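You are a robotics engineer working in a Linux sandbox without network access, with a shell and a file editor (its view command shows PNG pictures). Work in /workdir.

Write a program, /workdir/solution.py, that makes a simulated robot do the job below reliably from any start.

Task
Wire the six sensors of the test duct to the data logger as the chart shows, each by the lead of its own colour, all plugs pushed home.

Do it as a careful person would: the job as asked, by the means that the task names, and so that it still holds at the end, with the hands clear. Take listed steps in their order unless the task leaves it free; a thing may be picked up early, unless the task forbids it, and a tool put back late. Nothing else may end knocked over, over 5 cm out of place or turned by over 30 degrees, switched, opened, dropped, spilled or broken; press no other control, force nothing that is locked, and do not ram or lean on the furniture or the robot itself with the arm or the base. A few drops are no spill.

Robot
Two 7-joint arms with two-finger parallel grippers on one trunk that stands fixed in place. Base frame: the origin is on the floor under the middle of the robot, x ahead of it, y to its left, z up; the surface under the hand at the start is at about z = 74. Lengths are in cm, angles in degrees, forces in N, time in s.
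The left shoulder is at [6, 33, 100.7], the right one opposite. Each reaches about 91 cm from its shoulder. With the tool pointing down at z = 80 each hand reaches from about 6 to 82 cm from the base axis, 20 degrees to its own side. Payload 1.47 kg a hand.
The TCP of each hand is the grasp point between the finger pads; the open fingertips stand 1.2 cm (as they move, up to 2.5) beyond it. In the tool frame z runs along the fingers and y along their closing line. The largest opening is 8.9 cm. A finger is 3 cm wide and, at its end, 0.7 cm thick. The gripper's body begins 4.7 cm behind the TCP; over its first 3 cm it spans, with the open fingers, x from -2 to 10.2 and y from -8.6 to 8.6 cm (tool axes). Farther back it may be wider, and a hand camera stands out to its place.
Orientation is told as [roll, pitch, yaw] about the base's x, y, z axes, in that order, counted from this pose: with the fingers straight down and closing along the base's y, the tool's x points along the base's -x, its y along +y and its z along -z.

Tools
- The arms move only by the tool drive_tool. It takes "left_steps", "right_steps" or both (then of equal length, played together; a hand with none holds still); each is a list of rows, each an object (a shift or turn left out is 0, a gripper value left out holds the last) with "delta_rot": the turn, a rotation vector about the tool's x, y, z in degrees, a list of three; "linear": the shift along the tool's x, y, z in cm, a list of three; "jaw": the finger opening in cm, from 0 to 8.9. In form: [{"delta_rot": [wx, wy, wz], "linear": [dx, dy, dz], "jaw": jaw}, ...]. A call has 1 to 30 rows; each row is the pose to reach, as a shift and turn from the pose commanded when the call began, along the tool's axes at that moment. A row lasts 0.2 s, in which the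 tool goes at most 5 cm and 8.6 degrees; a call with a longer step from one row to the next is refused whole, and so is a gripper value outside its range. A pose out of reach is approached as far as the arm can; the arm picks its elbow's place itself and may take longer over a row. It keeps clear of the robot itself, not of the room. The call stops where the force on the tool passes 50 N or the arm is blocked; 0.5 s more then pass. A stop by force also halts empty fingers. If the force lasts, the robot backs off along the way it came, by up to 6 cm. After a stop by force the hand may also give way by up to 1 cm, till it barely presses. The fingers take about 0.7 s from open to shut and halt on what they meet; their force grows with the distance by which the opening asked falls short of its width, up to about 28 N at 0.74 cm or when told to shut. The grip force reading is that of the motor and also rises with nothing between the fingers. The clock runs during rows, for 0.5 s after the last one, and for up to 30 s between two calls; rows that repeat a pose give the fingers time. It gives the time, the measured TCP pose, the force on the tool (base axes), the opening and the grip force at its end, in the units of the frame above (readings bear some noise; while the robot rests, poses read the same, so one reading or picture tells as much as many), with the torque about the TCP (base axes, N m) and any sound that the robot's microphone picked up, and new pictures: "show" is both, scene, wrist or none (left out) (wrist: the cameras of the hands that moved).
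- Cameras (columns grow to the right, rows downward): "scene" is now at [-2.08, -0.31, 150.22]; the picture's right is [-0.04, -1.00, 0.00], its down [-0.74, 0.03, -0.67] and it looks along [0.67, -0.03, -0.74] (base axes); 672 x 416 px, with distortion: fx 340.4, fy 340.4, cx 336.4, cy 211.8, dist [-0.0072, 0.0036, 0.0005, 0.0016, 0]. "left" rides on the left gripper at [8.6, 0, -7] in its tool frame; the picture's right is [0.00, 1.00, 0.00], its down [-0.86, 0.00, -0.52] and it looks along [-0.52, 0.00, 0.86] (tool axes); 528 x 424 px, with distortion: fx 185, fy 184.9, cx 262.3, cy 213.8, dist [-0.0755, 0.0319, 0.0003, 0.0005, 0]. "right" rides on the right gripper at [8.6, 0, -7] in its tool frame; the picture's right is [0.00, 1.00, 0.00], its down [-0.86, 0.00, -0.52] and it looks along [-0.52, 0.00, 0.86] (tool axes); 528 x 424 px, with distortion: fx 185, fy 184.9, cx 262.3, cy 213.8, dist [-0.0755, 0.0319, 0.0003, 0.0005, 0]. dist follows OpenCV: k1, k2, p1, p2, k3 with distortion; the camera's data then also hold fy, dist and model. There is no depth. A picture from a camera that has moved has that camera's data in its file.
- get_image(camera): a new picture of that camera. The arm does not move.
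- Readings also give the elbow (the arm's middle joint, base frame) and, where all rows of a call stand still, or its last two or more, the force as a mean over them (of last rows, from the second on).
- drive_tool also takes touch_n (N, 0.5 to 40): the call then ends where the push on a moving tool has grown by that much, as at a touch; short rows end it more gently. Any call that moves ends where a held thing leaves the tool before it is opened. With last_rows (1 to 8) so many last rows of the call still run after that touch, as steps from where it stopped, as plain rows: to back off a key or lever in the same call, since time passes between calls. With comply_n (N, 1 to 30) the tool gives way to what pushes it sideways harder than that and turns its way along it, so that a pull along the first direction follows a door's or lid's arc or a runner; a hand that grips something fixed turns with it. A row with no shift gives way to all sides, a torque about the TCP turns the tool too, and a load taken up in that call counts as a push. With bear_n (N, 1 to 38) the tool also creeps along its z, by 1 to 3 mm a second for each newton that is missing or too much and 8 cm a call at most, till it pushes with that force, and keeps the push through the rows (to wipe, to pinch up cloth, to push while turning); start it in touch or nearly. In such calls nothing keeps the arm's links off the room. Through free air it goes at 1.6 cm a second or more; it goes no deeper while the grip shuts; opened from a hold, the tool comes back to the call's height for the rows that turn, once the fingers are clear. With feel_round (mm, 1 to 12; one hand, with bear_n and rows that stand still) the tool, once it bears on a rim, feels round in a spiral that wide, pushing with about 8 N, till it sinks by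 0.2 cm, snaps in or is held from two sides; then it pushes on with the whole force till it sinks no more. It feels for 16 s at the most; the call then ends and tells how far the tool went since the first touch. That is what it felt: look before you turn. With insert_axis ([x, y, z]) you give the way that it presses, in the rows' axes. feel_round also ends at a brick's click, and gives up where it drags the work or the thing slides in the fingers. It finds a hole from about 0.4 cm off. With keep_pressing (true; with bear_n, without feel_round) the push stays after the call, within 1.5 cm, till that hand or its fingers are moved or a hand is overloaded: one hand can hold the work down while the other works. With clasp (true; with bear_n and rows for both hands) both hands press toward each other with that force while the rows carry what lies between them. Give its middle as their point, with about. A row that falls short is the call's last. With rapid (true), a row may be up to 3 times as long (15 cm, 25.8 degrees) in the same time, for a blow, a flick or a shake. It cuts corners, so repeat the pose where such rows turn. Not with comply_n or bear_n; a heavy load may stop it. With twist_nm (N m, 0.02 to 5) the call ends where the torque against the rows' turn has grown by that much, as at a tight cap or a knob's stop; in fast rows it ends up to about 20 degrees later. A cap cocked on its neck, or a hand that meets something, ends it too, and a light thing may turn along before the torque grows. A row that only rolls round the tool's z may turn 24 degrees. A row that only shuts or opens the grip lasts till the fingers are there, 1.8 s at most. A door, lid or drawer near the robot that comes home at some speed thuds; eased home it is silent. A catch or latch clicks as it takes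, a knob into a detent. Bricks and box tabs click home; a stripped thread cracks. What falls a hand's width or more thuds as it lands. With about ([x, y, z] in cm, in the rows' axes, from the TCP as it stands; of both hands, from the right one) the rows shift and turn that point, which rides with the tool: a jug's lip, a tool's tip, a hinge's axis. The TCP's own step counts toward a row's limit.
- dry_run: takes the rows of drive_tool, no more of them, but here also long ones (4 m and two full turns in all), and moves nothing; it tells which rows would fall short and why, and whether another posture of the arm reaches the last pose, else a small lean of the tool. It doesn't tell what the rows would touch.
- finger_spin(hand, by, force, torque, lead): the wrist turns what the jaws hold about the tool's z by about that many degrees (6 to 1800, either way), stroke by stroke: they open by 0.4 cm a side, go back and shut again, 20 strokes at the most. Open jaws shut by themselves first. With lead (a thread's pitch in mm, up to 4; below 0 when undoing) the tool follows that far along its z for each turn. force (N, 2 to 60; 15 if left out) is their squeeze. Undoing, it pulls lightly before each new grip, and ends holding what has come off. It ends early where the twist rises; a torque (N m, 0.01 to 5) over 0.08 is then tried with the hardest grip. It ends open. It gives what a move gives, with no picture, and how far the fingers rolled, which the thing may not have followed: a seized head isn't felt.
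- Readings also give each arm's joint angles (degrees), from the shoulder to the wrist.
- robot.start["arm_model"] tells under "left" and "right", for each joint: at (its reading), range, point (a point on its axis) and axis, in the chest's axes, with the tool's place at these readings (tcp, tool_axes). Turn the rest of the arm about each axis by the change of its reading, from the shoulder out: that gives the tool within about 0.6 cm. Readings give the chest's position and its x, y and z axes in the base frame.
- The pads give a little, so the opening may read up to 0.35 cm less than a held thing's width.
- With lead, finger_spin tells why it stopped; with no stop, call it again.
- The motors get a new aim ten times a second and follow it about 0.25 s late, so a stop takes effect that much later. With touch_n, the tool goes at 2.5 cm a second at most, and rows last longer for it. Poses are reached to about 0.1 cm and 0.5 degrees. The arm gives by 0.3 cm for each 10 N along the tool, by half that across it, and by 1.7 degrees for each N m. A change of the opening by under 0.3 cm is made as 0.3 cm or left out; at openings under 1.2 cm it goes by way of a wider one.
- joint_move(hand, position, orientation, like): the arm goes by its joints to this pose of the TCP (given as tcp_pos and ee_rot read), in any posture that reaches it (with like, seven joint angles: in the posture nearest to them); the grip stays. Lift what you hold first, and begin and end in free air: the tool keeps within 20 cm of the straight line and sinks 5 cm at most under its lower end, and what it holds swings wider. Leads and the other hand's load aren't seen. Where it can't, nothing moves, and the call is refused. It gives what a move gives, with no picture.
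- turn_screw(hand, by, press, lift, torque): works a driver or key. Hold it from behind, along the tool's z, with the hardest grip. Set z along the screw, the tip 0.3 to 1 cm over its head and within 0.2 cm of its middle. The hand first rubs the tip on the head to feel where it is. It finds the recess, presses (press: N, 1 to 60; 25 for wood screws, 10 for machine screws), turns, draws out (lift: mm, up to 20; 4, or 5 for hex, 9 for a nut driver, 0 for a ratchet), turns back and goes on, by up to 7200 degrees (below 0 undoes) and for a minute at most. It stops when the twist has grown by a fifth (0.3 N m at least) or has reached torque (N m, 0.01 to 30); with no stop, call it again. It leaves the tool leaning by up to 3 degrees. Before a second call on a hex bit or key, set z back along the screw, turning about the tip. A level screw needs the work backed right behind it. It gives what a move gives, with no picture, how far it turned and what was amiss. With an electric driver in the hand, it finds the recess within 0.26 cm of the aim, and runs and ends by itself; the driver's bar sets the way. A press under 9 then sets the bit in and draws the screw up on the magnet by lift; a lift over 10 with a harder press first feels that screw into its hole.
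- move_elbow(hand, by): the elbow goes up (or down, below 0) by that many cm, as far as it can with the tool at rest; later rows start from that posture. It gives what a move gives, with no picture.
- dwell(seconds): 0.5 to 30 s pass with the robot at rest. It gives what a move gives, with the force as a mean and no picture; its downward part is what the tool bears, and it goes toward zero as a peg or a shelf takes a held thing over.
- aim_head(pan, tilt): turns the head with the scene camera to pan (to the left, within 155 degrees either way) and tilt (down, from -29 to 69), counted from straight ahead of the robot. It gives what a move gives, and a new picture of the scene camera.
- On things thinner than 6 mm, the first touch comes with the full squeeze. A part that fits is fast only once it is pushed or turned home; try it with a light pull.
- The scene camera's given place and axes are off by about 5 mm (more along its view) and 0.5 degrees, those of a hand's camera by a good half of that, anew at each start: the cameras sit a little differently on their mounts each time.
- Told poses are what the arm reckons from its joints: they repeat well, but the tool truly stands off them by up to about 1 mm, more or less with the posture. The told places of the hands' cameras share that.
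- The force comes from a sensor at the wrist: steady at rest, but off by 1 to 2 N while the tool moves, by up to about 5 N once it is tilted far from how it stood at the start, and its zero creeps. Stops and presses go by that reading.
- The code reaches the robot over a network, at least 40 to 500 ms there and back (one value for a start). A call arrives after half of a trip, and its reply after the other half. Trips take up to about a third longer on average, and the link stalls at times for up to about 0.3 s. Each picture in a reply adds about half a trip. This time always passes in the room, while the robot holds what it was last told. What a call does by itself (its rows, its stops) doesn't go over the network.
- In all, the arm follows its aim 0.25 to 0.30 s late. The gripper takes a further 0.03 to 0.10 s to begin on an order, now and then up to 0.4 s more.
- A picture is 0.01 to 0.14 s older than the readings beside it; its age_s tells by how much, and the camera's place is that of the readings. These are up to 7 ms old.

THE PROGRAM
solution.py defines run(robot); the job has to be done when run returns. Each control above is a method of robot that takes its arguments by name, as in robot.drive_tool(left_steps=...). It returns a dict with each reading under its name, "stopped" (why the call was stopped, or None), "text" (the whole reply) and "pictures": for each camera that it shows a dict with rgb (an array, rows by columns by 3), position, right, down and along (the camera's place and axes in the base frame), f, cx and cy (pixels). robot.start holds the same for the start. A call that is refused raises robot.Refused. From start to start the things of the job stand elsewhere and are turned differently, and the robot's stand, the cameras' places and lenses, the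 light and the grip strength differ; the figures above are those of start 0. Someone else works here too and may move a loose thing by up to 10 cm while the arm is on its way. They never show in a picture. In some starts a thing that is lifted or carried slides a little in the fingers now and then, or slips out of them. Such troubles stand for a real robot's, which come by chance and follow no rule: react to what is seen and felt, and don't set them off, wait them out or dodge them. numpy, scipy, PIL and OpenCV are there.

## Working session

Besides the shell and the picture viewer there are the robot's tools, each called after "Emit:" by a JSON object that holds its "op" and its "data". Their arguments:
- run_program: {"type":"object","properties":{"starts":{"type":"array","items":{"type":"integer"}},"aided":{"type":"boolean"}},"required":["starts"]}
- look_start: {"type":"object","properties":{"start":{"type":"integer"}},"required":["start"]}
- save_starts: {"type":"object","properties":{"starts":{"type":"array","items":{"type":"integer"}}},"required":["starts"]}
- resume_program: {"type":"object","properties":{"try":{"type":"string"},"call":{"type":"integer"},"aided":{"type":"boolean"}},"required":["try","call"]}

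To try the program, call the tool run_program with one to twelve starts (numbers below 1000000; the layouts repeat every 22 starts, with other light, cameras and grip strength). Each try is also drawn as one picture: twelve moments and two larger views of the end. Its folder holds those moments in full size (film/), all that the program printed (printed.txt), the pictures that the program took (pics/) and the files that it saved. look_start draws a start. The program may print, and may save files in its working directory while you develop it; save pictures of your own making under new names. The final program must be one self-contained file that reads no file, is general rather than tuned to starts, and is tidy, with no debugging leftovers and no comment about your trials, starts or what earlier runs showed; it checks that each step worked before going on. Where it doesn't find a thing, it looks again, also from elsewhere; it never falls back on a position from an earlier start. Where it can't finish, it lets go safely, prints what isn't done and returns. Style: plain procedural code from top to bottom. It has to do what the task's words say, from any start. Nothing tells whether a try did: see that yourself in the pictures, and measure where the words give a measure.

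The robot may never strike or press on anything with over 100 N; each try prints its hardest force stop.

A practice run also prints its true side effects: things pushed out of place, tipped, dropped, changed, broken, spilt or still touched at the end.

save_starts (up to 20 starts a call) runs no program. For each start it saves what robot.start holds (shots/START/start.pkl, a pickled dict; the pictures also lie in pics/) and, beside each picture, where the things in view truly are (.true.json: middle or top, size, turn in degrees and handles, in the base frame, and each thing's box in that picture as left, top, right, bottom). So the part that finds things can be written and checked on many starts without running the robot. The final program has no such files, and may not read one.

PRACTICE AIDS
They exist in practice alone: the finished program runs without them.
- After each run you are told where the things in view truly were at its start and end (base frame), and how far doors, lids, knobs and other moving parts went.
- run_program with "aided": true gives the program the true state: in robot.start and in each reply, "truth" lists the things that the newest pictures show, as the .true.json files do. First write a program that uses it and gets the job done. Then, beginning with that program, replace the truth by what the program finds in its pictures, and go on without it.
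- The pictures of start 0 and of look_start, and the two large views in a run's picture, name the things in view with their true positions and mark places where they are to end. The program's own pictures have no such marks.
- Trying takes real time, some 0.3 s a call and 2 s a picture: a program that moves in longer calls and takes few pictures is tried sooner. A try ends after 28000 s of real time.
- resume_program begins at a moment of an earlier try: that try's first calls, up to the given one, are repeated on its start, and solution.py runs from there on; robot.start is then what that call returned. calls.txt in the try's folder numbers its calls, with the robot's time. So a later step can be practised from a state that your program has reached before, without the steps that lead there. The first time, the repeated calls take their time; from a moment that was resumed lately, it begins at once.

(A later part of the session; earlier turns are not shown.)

View /tmp/a.png

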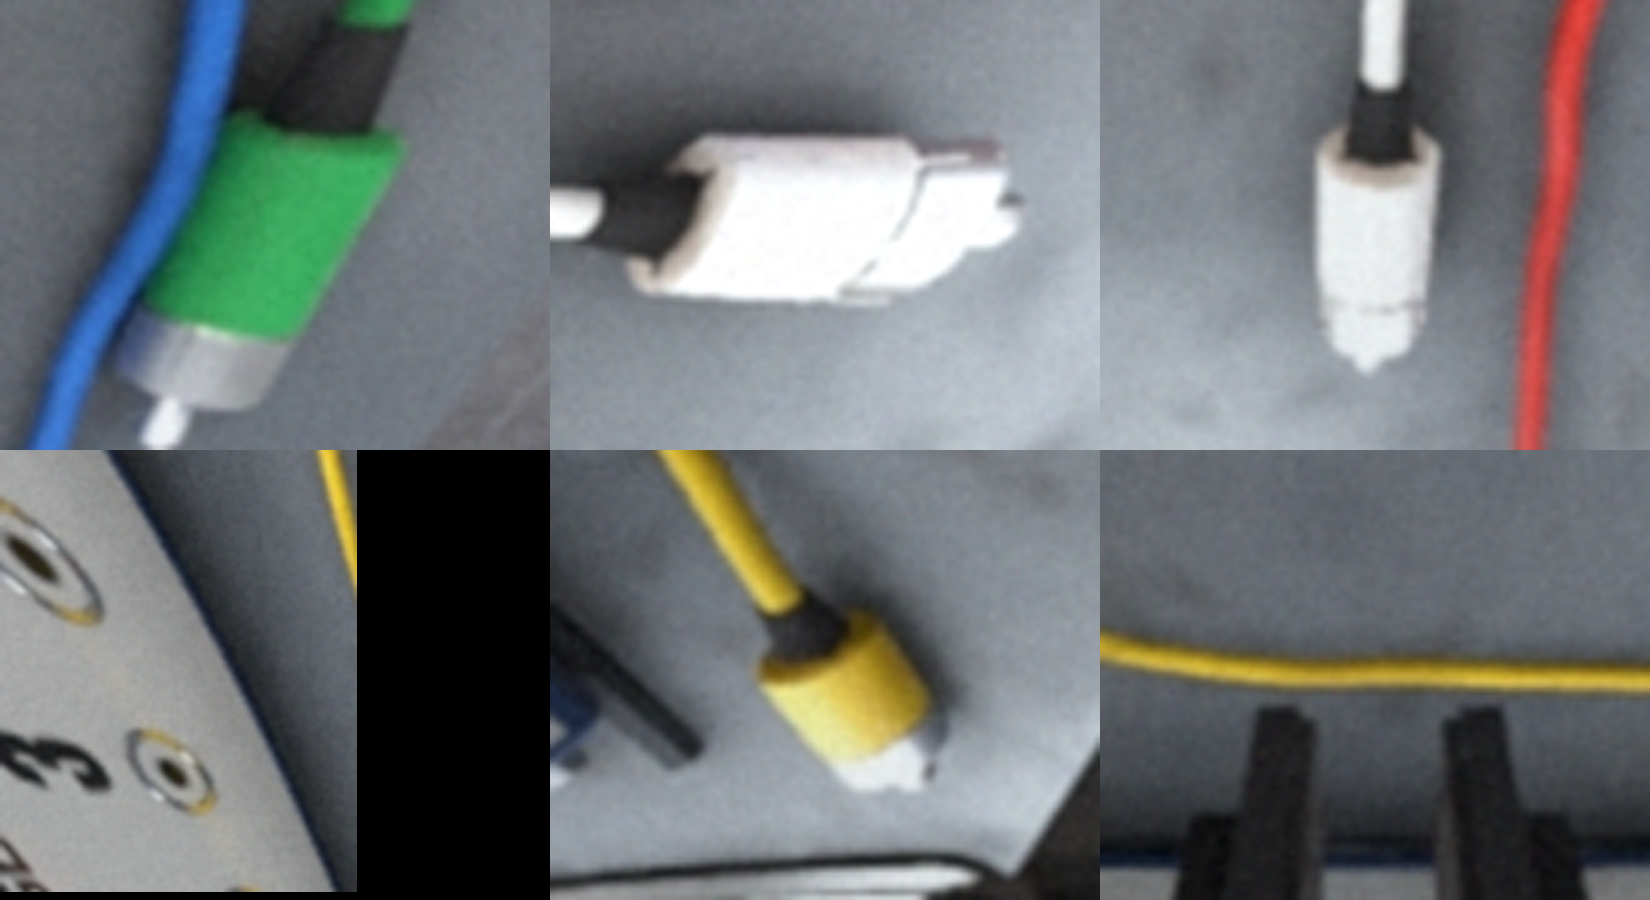

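View /tmp/b.png

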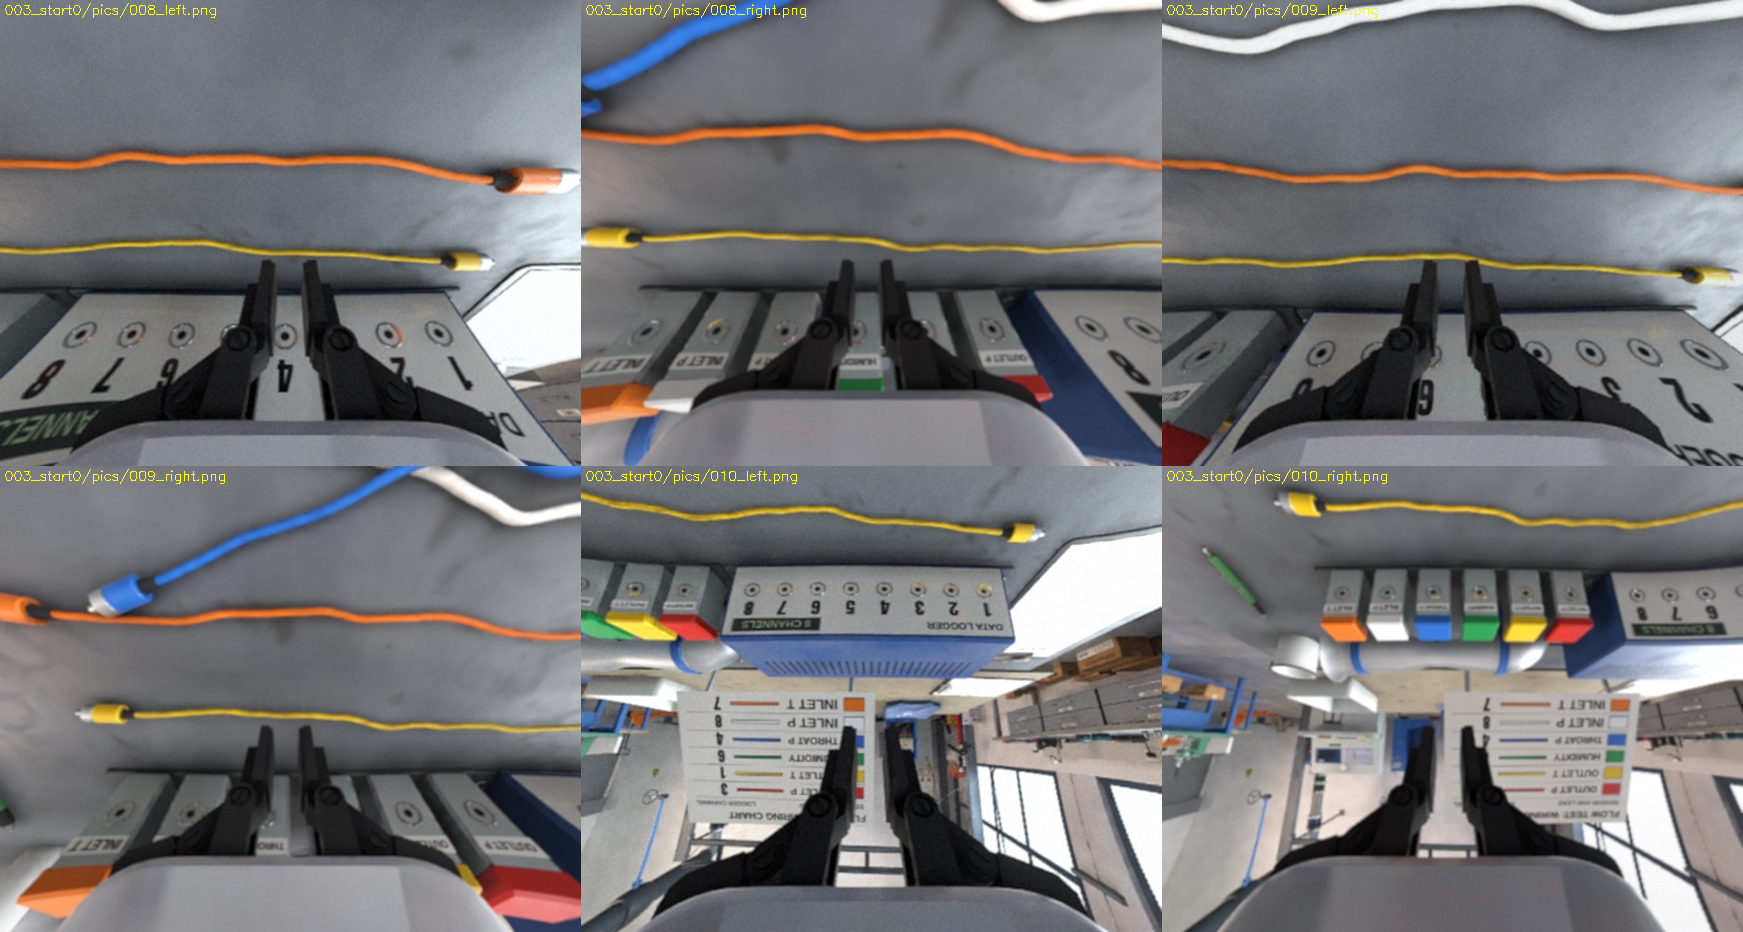

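View /workdir/runs/003_start0/film.png

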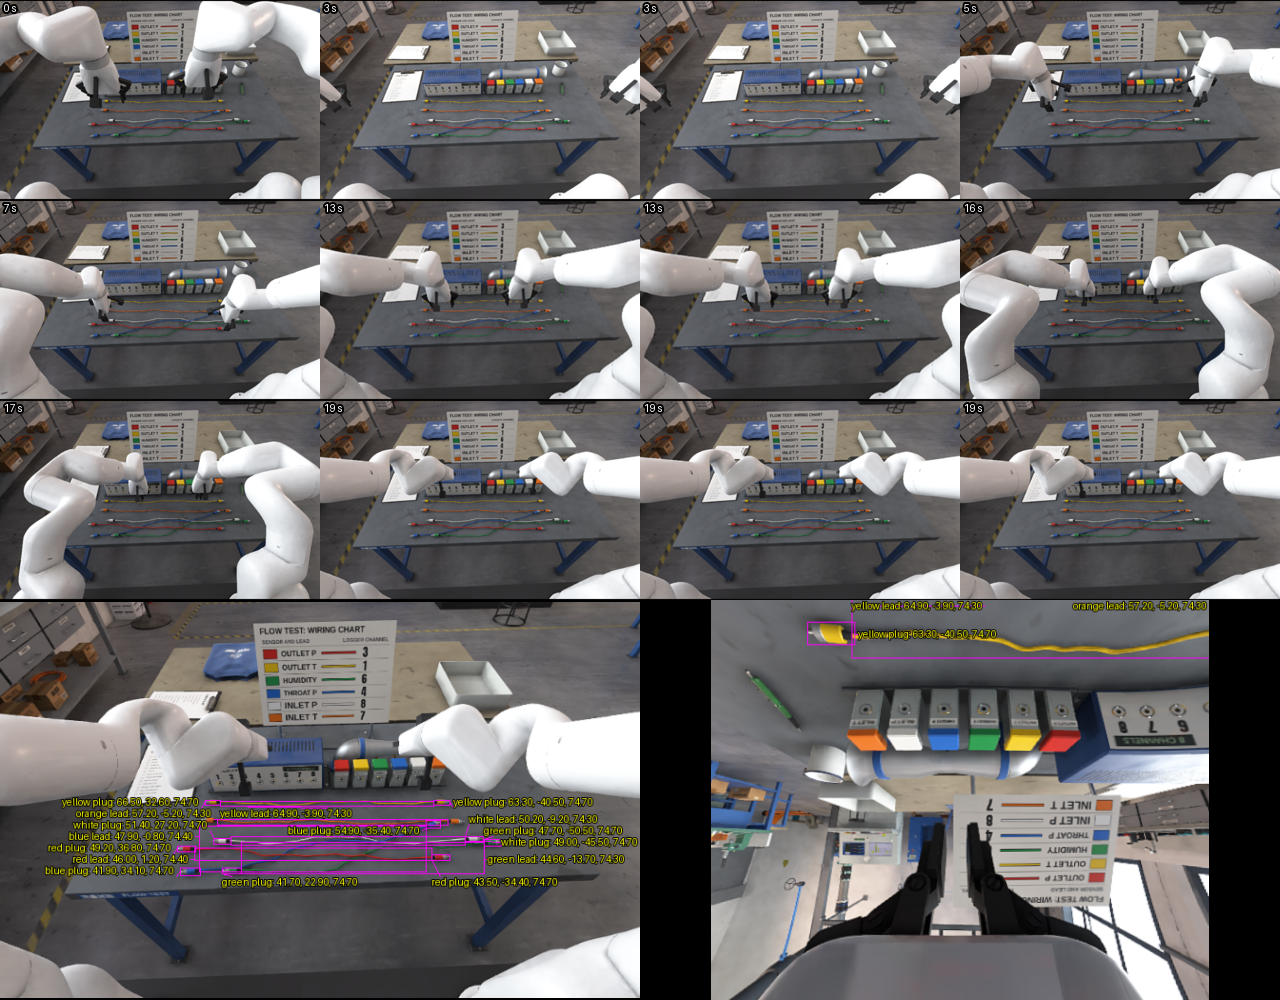

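```bash
cd /workdir; cat > dev/cam.py <<'E'
import json, cv2, numpy as np
def load(path):
    c=json.load(open(path.replace('.png','.json')))
    for k in ('position','right','down','along','dist'): c[k]=np.array(c[k],float)
    c['rgb']=cv2.imread(path)[:,:,::-1].copy()
    return c
def project(c,P):
    P=np.asarray(P,float); d=P-c['position']
    z=d@c['along']; x=d@c['right']/z; y=d@c['down']/z
    k1,k2,p1,p2,k3=c['dist']; r2=x*x+y*y; g=1+k1*r2+k2*r2*r2+k3*r2**3
    xd=x*g+2*p1*x*y+p2*(r2+2*x*x); yd=y*g+p1*(r2+2*y*y)+2*p2*x*y
    return np.stack([c['f']*xd+c['cx'],c['fy']*yd+c['cy']],-1)
def ray(c,uv):
    uv=np.asarray(uv,float).reshape(-1,1,2)
    K=np.array([[c['f'],0,c['cx']],[0,c['fy'],c['cy']],[0,0,1]])
    n=cv2.undistortPointsIter(uv,K,c['dist'],None,None,(3,50,1e-9)).reshape(-1,2)
    d=n[:,:1]*c['right']+n[:,1:]*c['down']+c['along']
    return d/np.linalg.norm(d,axis=1,keepdims=True)
def tri(obs):
    A=np.zeros((3,3));b=np.zeros(3)
    for c,uv in obs:
        d=ray(c,uv)[0]; M=np.eye(3)-np.outer(d,d); A+=M; b+=M@c['position']
    return np.linalg.solve(A,b)
def rect(c,o,ex,ey,w,h,res):
    u,v=np.meshgrid((np.arange(int(w/res))+.5)*res,(np.arange(int(h/res))+.5)*res)
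    P=np.asarray(o,float)+u[...,None]*np.asarray(ex,float)+v[...,None]*np.asarray(ey,float)
    q=project(c,P).astype(np.float32)
    q[((P-c['position'])@c['along'])<1]=-10
    return cv2.remap(c['rgb'],q[...,0],q[...,1],cv2.INTER_CUBIC)
E
python3 - <<'E'
import sys; sys.path.insert(0,'dev')
from cam import *
d='runs/003_start0/pics/'
A=load(d+'008_left.png');B=load(d+'010_left.png')
a=np.array([[438,332],[388,335],[285,336],[181,335],[131,334],[80,334]])/1.1
b=(np.array([[985,591],[951,590],[884,589],[818,589],[785,589],[752,590]])-[581,466])/1.1
for p,q in zip(a,b): print(tri([(A,p),(B,q)]).round(2))
A=load(d+'008_right.png');B=load(d+'010_right.png')
a=(np.array([[647,331],[717,329],[990,329],[1090,327]])-[581,0])/1.1
b=(np.array([[1341,594],[1387,592],[1571,592],[1637,595]])-[1162,466])/1.1
for p,q in zip(a,b): print(tri([(A,p),(B,q)]).round(2))
ims=[rect(load(d+f),[70.5,36,88],[-0.045,-1,0],[0,0,-1],76,16,0.045) for f in ['001_scene.png','007_left.png','010_left.png','010_right.png']]
cv2.imwrite('/tmp/a.png',np.vstack(ims)[:,:,::-1])
E
```

```text
[69.01 28.87 79.88]
[68.6  24.54 80.22]
[68.8  16.71 80.09]
[68.96  8.74 80.02]
[69.01  4.68 79.97]
[69.26  0.41 79.85]
[ 71.09 -39.64  78.76]
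[ 70.85 -33.34  78.76]
[70.1  -9.64 79.17]
[70.8  -0.21 78.8 ]
```

```bash
cd /workdir; python3 - <<'E'
import sys; sys.path.insert(0,'dev')
from cam import *
d='runs/003_start0/pics/'
ims=[rect(load(d+f),[71.6,36,86],[-0.03,-1,0],[0,0,-1],80,13,0.045) for f in ['001_scene.png','005_left.png','007_left.png','008_left.png','010_left.png','010_right.png']]
cv2.imwrite('/tmp/a.png',np.vstack(ims)[:,:,::-1])
E
```

```text
(no output)
```

View /tmp/a.png

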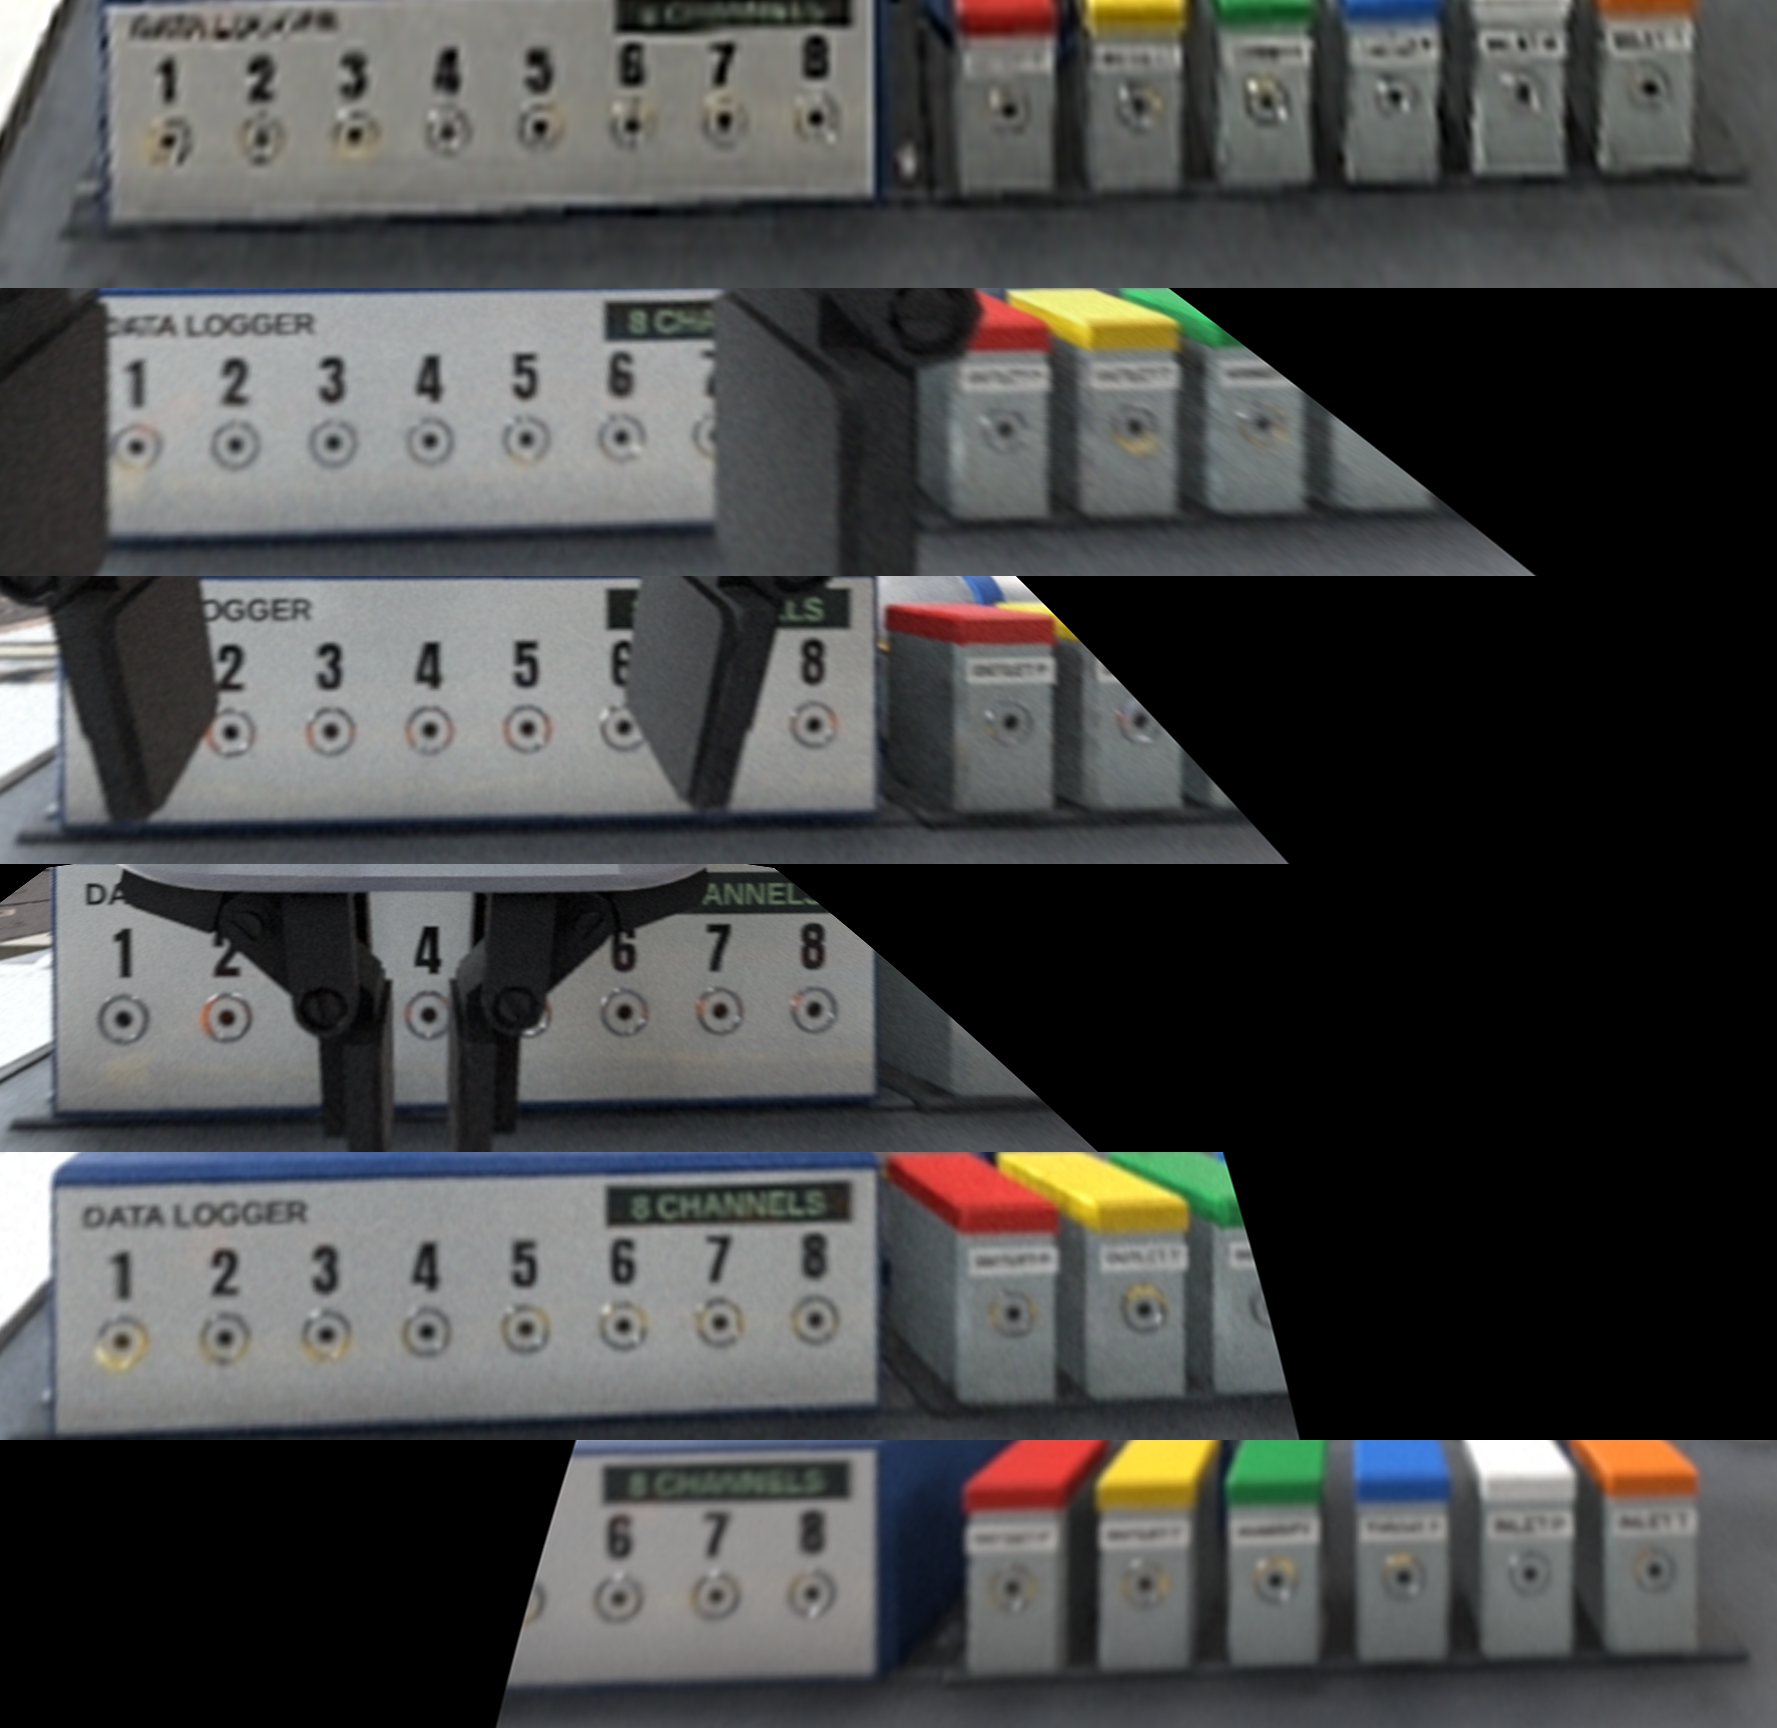

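```bash
cd /workdir; cat > /tmp/t.py <<'E'
import sys; sys.path.insert(0,'dev')
from cam import *
from scipy.optimize import least_squares
from scipy.spatial.transform import Rotation as Rot
d='runs/003_start0/pics/'
files=['001_scene.png','005_left.png','007_left.png','008_left.png','010_left.png','010_right.png']
guess={0:{0:(168,141),1:(261,138),2:(354,135),3:(447,132),4:(540,128),5:(632,125),6:(724,121),7:(816,118),8:(1009,108),9:(1138,105),10:(1266,102),11:(1394,97),12:(1523,92),13:(1650,88)},
1:{0:(136,447),1:(235,445),2:(333,443),3:(430,441),4:(526,439),5:(622,437),8:(1005,429),9:(1136,426),10:(1263,423)},
2:{1:(231,732),2:(331,731),3:(429,730),4:(527,729),7:(814,725),8:(1011,722)},
3:{0:(123,1019),1:(227,1018),3:(428,1015),5:(624,1012),6:(719,1011),7:(814,1009)},
4:{0:(121,1341),1:(224,1338),2:(326,1335),3:(427,1332),4:(526,1329),5:(623,1325),6:(720,1323),7:(815,1320),8:(1013,1313),9:(1144,1309)},
5:{5:(619,1598),6:(716,1596),7:(812,1593),8:(1012,1587),9:(1145,1584),10:(1276,1580),11:(1403,1577),12:(1529,1573),13:(1654,1570)}}
o=np.array([71.6,36,86]);ex=np.array([-0.03,-1,0]);ey=np.array([0,0,-1.]);res=.045
obs=[];C=[]
for i,f in enumerate(files):
    c=load(d+f);C.append(c);im=rect(c,o,ex,ey,80,13,res).astype(float).mean(2)
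    g=cv2.GaussianBlur(im,(0,0),4)
    for k,(x,y) in guess[i].items():
        y-=288*i
        w=g[y-5:y+6,x-5:x+6];j=np.unravel_index(w.argmin(),w.shape);yy,xx=y-5+j[0],x-5+j[1]
        dx=(g[yy,xx-1]-g[yy,xx+1])/2/(g[yy,xx-1]+g[yy,xx+1]-2*g[yy,xx]);dy=(g[yy-1,xx]-g[yy+1,xx])/2/(g[yy-1,xx]+g[yy+1,xx]-2*g[yy,xx])
        P=o+ex*(xx+dx+.5)*res+ey*(yy+dy+.5)*res
        obs.append((i,k,project(c,P)))
def adj(c,v):
    c=dict(c);M=np.c_[c['right'],c['down'],c['along']]
    c['position']=c['position']+M@v[:3];M=M@Rot.from_rotvec(v[3:],degrees=True).as_matrix()
    c['right'],c['down'],c['along']=M.T;return c
def f(x):
    P=x[:42].reshape(14,3);r=[]
    cs=[adj(c,x[42+6*(0 if i==0 else 2 if i==5 else 1):][:6]) for i,c in enumerate(C)]
    for i,k,uv in obs:r+=list((project(cs[i],P[k])-uv)/.2)
    r+=list(x[42:]/np.tile([.25,.25,.25,.3,.3,.3],3))
    r+=list((P[:,2]-P[:,2].mean())/.02)
    return r
P0=np.array([[71,30-4.3*k,79] for k in range(8)]+[[71,-9-5.8*k,79] for k in range(6)])
s=least_squares(f,np.r_[P0.ravel(),np.zeros(18)])
P=s.x[:42].reshape(14,3);print(P.round(2),s.x[42:].round(2),np.sqrt(np.mean(s.fun**2)));print(np.linalg.norm(np.diff(P,axis=0),axis=1).round(2))
E
python3 /tmp/t.py
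```

```text
[[ 70.45  29.19  79.12]
 [ 70.47  25.    79.11]
 [ 70.5   20.8   79.1 ]
 [ 70.53  16.61  79.1 ]
 [ 70.54  12.41  79.11]
 [ 70.58   8.22  79.1 ]
 [ 70.6    4.02  79.1 ]
 [ 70.6   -0.18  79.1 ]
 [ 70.61  -9.08  79.11]
 [ 70.65 -15.08  79.11]
 [ 70.65 -21.08  79.11]
 [ 70.67 -27.06  79.11]
 [ 70.67 -33.06  79.11]
 [ 70.69 -39.06  79.11]] [-0.04  0.24 -0.75 -0.51 -0.27  0.14 -0.13  0.08  0.82 -0.1   0.14 -0.03
  0.05  0.09  0.03 -0.07  0.31  0.03] 0.5575504252831811
[4.2  4.2  4.19 4.21 4.18 4.2  4.2  8.91 6.   5.99 5.98 6.   6.  ]
```

```bash
cd /workdir; cat >> dev/cam.py <<'E'
from scipy.spatial.transform import Rotation as Rot
def adj(c,v):
    v=np.asarray(v,float)
    c=dict(c);M=np.c_[c['right'],c['down'],c['along']]
    c['position']=c['position']+M@v[:3];M=M@Rot.from_rotvec(v[3:6],degrees=True).as_matrix()
    c['right'],c['down'],c['along']=M.T;return c
E
python3 - <<'E'
import sys; sys.path.insert(0,'dev')
from cam import *
d='runs/003_start0/pics/'
L=[-0.13,0.08,0.82,-0.1,0.14,-0.03];R=[0.05,0.09,0.03,-0.07,0.31,0.03]
ims=[]
for f,v,p,s in [('005_left.png',L,(41.7,22.9),1),('002_left.png',L,(41.7,22.9),1),('004_left.png',L,(41.7,22.9),1),('002_left.png',L,(51.4,27.2),1),('002_right.png',R,(43.5,-34.4),-1),('003_right.png',R,(43.5,-34.4),-1)]:
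    im=rect(adj(load(d+f),v),[p[0]+2*s,p[1]-4*s,74.75],[0,s,0],[-s,0,0],8,4,0.015).copy()
    for k in range(9): cv2.line(im,(int(k/.015),0),(int(k/.015),30),(255,0,255),1); cv2.line(im,(int(k/.015),236),(int(k/.015),266),(255,0,255),1)
    for k in range(5): cv2.line(im,(0,int(k/.015)),(20,int(k/.015)),(255,0,255),1)
    ims.append(im)
cv2.imwrite('/tmp/a.png',np.vstack([np.hstack(ims[:3]),np.hstack(ims[3:])])[:,:,::-1])
E
```

```text
(no output)
```

View /tmp/a.png

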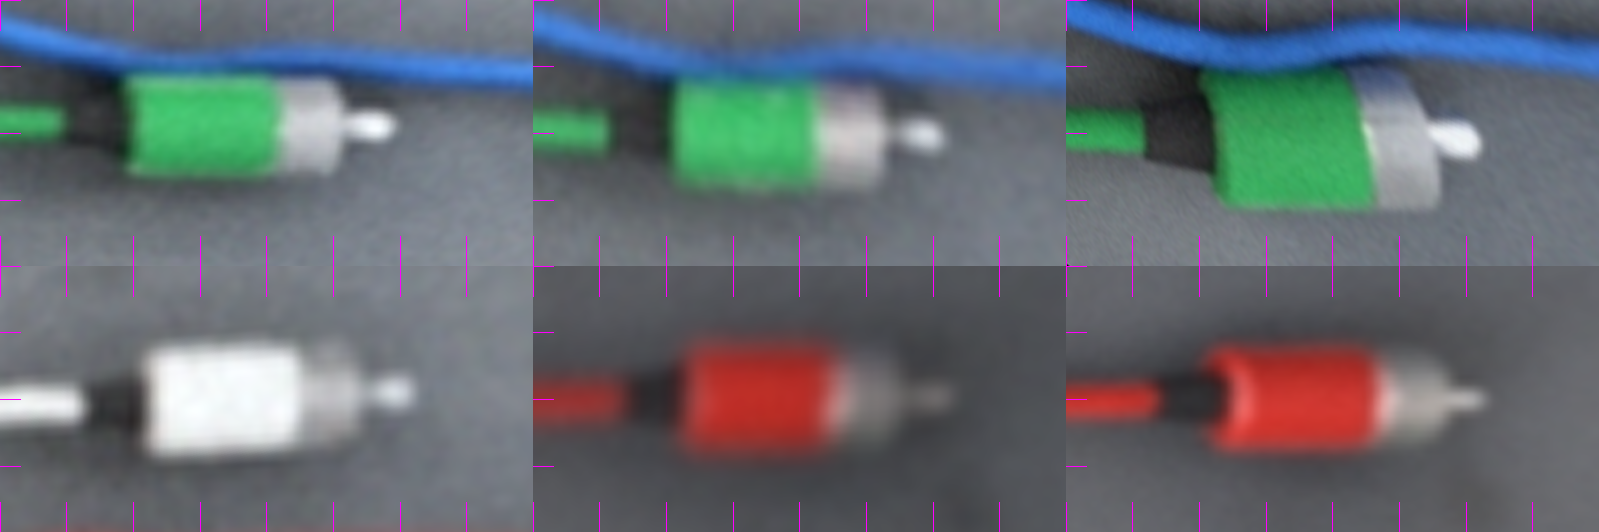

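```bash
cd /workdir; cat > dev/base1.py <<'E'
import numpy as np, cv2, pickle
from scipy.spatial.transform import Rotation as Rot
DOWN = np.diag([-1.0, 1.0, -1.0])
def frame(yaw, pitch=0.0, roll=0.0):
    return Rot.from_euler('xyz', [roll, pitch, yaw], degrees=True).as_matrix() @ DOWN
S = {}
def pose(h):
    r = S['last']
    e = r[h + '_ee_rot']
    return np.array(r[h + '_tcp_pos'], float), frame(e[2], e[1], e[0])
def init(robot):
    S['last'] = robot.start
    for h in ('left', 'right'): S[h] = pose(h)
def rows_to(h, p, R, n, jaw=None, hold=0):
    p0, R0 = S[h]
    d = R0.T @ (np.array(p, float) - p0)
    w = Rot.from_matrix(R0.T @ R).as_rotvec(degrees=True)
    rows = []
    for k in list(range(1, n + 1)) + [n] * hold:
        row = {'linear': list(map(float, d * k / n)), 'delta_rot': list(map(float, w * k / n))}
        if jaw is not None: row['jaw'] = jaw
        rows.append(row)
    return rows
def go(robot, targets, step=4.0, turn=8.0, jaw=None, hold=0, **kw):
    n = 1
    for h, (p, R) in targets.items():
        p0, R0 = S[h]
        n = max(n, int(np.ceil(np.linalg.norm(np.array(p) - p0) / step)), int(np.ceil(np.degrees(Rot.from_matrix(R0.T @ R).magnitude()) / turn)))
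    n = min(n, 30 - hold)
    args = {h + '_steps': rows_to(h, p, R, n, jaw, hold) for h, (p, R) in targets.items()}
    r = robot.drive_tool(**args, **kw)
    S['last'] = r
    for h, (p, R) in targets.items():
        S[h] = (np.array(p, float), R)
        if r['stopped'] or 'bear_n' in kw: S[h] = pose(h)
        print(h[0], 'to', np.round(p, 2), 'err', np.round(pose(h)[0] - p, 2), r[h + '_ee_rot'], 'F', r[h + '_ft_force'], 'T', r[h + '_wrist_torque'], 'w', r[h + '_gripper_width'], r[h + '_grip_force'], r['stopped'], r['time'])
    extra = [l for l in r['text'].split('\n') if not l.startswith(('left', 'right', 'time', 'chest', 'head'))]
    if extra: print('   ', extra)
    return r
E
cat dev/base1.py > solution.py; cat >> solution.py <<'E'
def run(robot):
    init(robot)
    PL = {'left': (np.array([51.4, 27.2, 74.75]), 87.0), 'right': (np.array([49.0, -45.5, 74.75]), -94.0)}
    SO = {'left': np.array([70.6, -0.18, 79.1]), 'right': np.array([70.67, -33.06, 79.1])}
    def at(h, z):
        p, a = PL[h]; d = np.array([np.cos(np.radians(a)), np.sin(np.radians(a)), 0])
        R = frame(a, -5)
        g = p - 0.9 * d
        return g - 1.85 * R[:, 2] + [0, 0, z], R
    go(robot, {h: at(h, 15) for h in PL}, jaw=2.6)
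    go(robot, {h: at(h, 2) for h in PL}, show='wrist')
    go(robot, {h: at(h, 0.1) for h in PL}, step=0.5, show='wrist')
    go(robot, {h: at(h, 0.1) for h in PL}, jaw=0, hold=3, show='wrist')
    go(robot, {h: at(h, 10) for h in PL}, step=2, show='both')
    def ins(h, gap):
        R = frame(0.2, -5)
        return SO[h] - [2.9 + gap, 0, 0] - 1.75 * R[:, 2], R
    go(robot, {h: (ins(h, 8)[0] + [0, 0, 5], ins(h, 8)[1]) for h in PL}, step=2, show='both')
    go(robot, {h: ins(h, 1) for h in PL}, step=1, show='both')
    for gap in np.arange(0.2, -1.75, -0.1):
        r = go(robot, {h: ins(h, gap) for h in PL}, hold=2)
    robot.get_image(camera='left'); robot.get_image(camera='right')
    go(robot, {h: ins(h, -0.9) for h in PL}, hold=2)
    go(robot, {h: ins(h, -0.9) for h in PL}, jaw=2.4, hold=2, show='wrist')
    go(robot, {h: (ins(h, -0.9)[0] + [-1, 0, 6], ins(h, 0)[1]) for h in PL}, step=1, show='both')
    go(robot, {h: (ins(h, 10)[0] + [-1, 0, 20], ins(h, 0)[1]) for h in PL}, show='both')
E
```

```text
(no output)
```

Emit:
{"op": "run_program", "data": {"starts": [0], "aided": true}}

```text
start 0: the program ran to its end; ended at 47 s after 33 calls; force stops 0; side effects: none; picture: runs/004_start0/film.png
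truly, at the start (base frame, cm): red lead middle [46.0, 1.2, 74.4]; red plug middle [49.2, 36.8, 74.7], turned -4.0 degrees; red plug middle [43.5, -34.4, 74.7], turned 180.0 degrees; yellow lead middle [64.9, -3.9, 74.3]; yellow plug middle [66.5, 32.6, 74.7], turned 178.0 degrees; yellow plug middle [63.3, -40.5, 74.7], turned -3.0 degrees; green lead middle [44.6, -13.7, 74.3]; green plug middle [41.7, 22.9, 74.7], turned 0.0 degrees; green plug middle [47.7, -50.5, 74.7], turned -178.0 degrees; blue lead middle [47.9, -0.8, 74.4]; blue plug middle [41.9, 34.1, 74.7], turned -174.0 degrees; blue plug middle [54.9, -35.4, 74.7], turned 18.0 degrees; white lead middle [50.2, -9.2, 74.3]; white plug middle [51.4, 27.2, 74.7], turned -3.0 degrees; white plug middle [49.0, -45.5, 74.7], turned -4.0 degrees; orange lead middle [57.2, -5.2, 74.3]
truly, at the end (base frame, cm): red lead middle [45.7, 1.3, 74.5]; red plug middle [49.2, 36.8, 74.7], turned -4.0 degrees; red plug middle [43.5, -34.4, 74.7], turned 180.0 degrees; yellow lead middle [64.9, -4.0, 74.3]; yellow plug middle [66.8, 32.6, 74.7], turned 177.0 degrees; yellow plug middle [63.6, -40.5, 74.7], turned -1.0 degrees; green lead middle [44.7, -13.7, 74.3]; green plug middle [42.1, 22.9, 74.7], turned 179.0 degrees; green plug middle [48.0, -50.6, 74.7], turned -1.0 degrees; blue lead middle [46.6, -1.3, 74.4]; blue plug middle [41.9, 34.1, 74.7], turned -172.0 degrees; blue plug middle [54.9, -35.9, 74.7], turned 19.0 degrees; white lead middle [53.4, -12.7, 75.2]; white plug middle [69.5, -0.1, 79.0], turned -65.0 degrees; white plug middle [68.4, -34.8, 74.7], turned -96.0 degrees; orange lead middle [57.2, -5.2, 74.3]
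-33.06  80.84] err [-1.17  0.06 -0.24] [0.1, -3.3, 0.1] F [-28.3, 0.1, 7.0] T [-0.03, 0.31, -0.01] w 1.48 28.1 None 33.5
l to [68.85 -0.18 80.84] err [-0.61  0.    0.13] [0.4, -4.5, 0.5] F [-15.5, 6.8, 7.0] T [0.13, 0.12, 0.18] w 1.48 27.8 None 34.7
r to [ 68.92 -33.06  80.84] err [-1.23  0.05 -0.33] [0.1, -3.2, 0.1] F [-29.2, -0.1, 6.8] T [-0.01, 0.31, -0.01] w 1.48 28.1 None 34.7
    ['heard: snap']
l to [68.95 -0.18 80.84] err [-0.71  0.    0.13] [0.4, -4.4, 0.5] F [-16.7, 7.2, 7.1] T [0.11, 0.09, 0.18] w 1.48 28.2 None 35.9
r to [ 69.02 -33.06  80.84] err [-1.28  0.05 -0.37] [0.0, -3.0, 0.0] F [-30.5, -1.0, 6.7] T [-0.02, 0.36, -0.03] w 1.48 27.9 None 35.9
l to [69.05 -0.18 80.84] err [-0.67  0.03  0.11] [0.4, -4.4, 0.4] F [-15.6, 7.0, 7.1] T [0.11, 0.13, 0.16] w 1.48 28.1 None 37.1
r to [ 69.12 -33.06  80.84] err [-1.37  0.04 -0.37] [0.1, -2.9, 0.1] F [-31.1, 0.0, 6.2] T [-0.03, 0.36, -0.01] w 1.48 27.9 None 37.1
l to [69.15 -0.18 80.84] err [-0.76  0.03  0.11] [0.5, -4.3, 0.4] F [-19.1, 7.9, 8.2] T [0.16, 0.12, 0.15] w 1.48 28.2 None 38.3
r to [ 69.22 -33.06  80.84] err [-1.38  0.06 -0.52] [0.1, -2.9, 0.1] F [-31.8, -0.1, 5.3] T [-0.02, 0.38, -0.01] w 1.48 27.4 None 38.3
l to [69.25 -0.18 80.84] err [-0.85  0.02  0.11] [0.5, -4.2, 0.3] F [-21.9, 9.2, 9.1] T [0.15, 0.12, 0.15] w 1.48 28.2 None 39.5
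r to [ 69.32 -33.06  80.84] err [-1.47  0.07 -0.54] [0.0, -2.8, 0.0] F [-32.2, -0.9, 4.8] T [-0.02, 0.41, -0.03] w 1.48 27.9 None 39.5
l to [68.45 -0.18 80.84] err [-0.08  0.05  0.08] [0.1, -5.1, 0.3] F [-2.4, 2.4, 2.5] T [0.04, -0.04, 0.05] w 1.48 27.8 None 40.8
r to [ 68.52 -33.06  80.84] err [-0.66  0.05 -0.58] [0.1, -3.7, 0.1] F [-13.6, 0.2, -1.6] T [-0.03, 0.27, 0.0] w 1.48 27.9 None 40.8
l to [68.45 -0.18 80.84] err [-0.08  0.05  0.08] [0.1, -5.1, 0.3] F [-0.3, -0.2, 0.1] T [0.03, -0.03, 0.0] w 2.37 0.1 None 42.6
r to [ 68.52 -33.06  80.84] err [-0.61  0.06 -0.61] [0.1, -3.7, 0.1] F [0.1, 0.4, 0.1] T [-0.06, 0.02, 0.0] w 2.37 0.0 None 42.6
l to [67.45 -0.18 86.84] err [-0.01 -0.07  0.04] [0.0, -5.1, 0.3] F [-0.5, 0.1, 0.1] T [0.0, -0.08, 0.0] w 2.37 0.1 None 44.7
r to [ 67.52 -33.06  86.84] err [ 0.03  0.1  -0.03] [0.1, -4.9, 0.0] F [-0.2, 0.0, 0.0] T [0.0, -0.04, -0.01] w 2.37 0.1 None 44.7
l to [ 56.55  -0.18 100.84] err [-0.06  0.03  0.02] [0.0, -5.2, 0.3] F [-0.3, -0.3, 0.8] T [0.04, -0.03, 0.0] w 2.37 0.1 None 46.6
r to [ 56.62 -33.06 100.84] err [ 0.01  0.02 -0.06] [0.0, -4.9, 0.1] F [-0.1, 0.3, 0.2] T [-0.04, -0.02, -0.01] w 2.37 0.1 None 46.6
```

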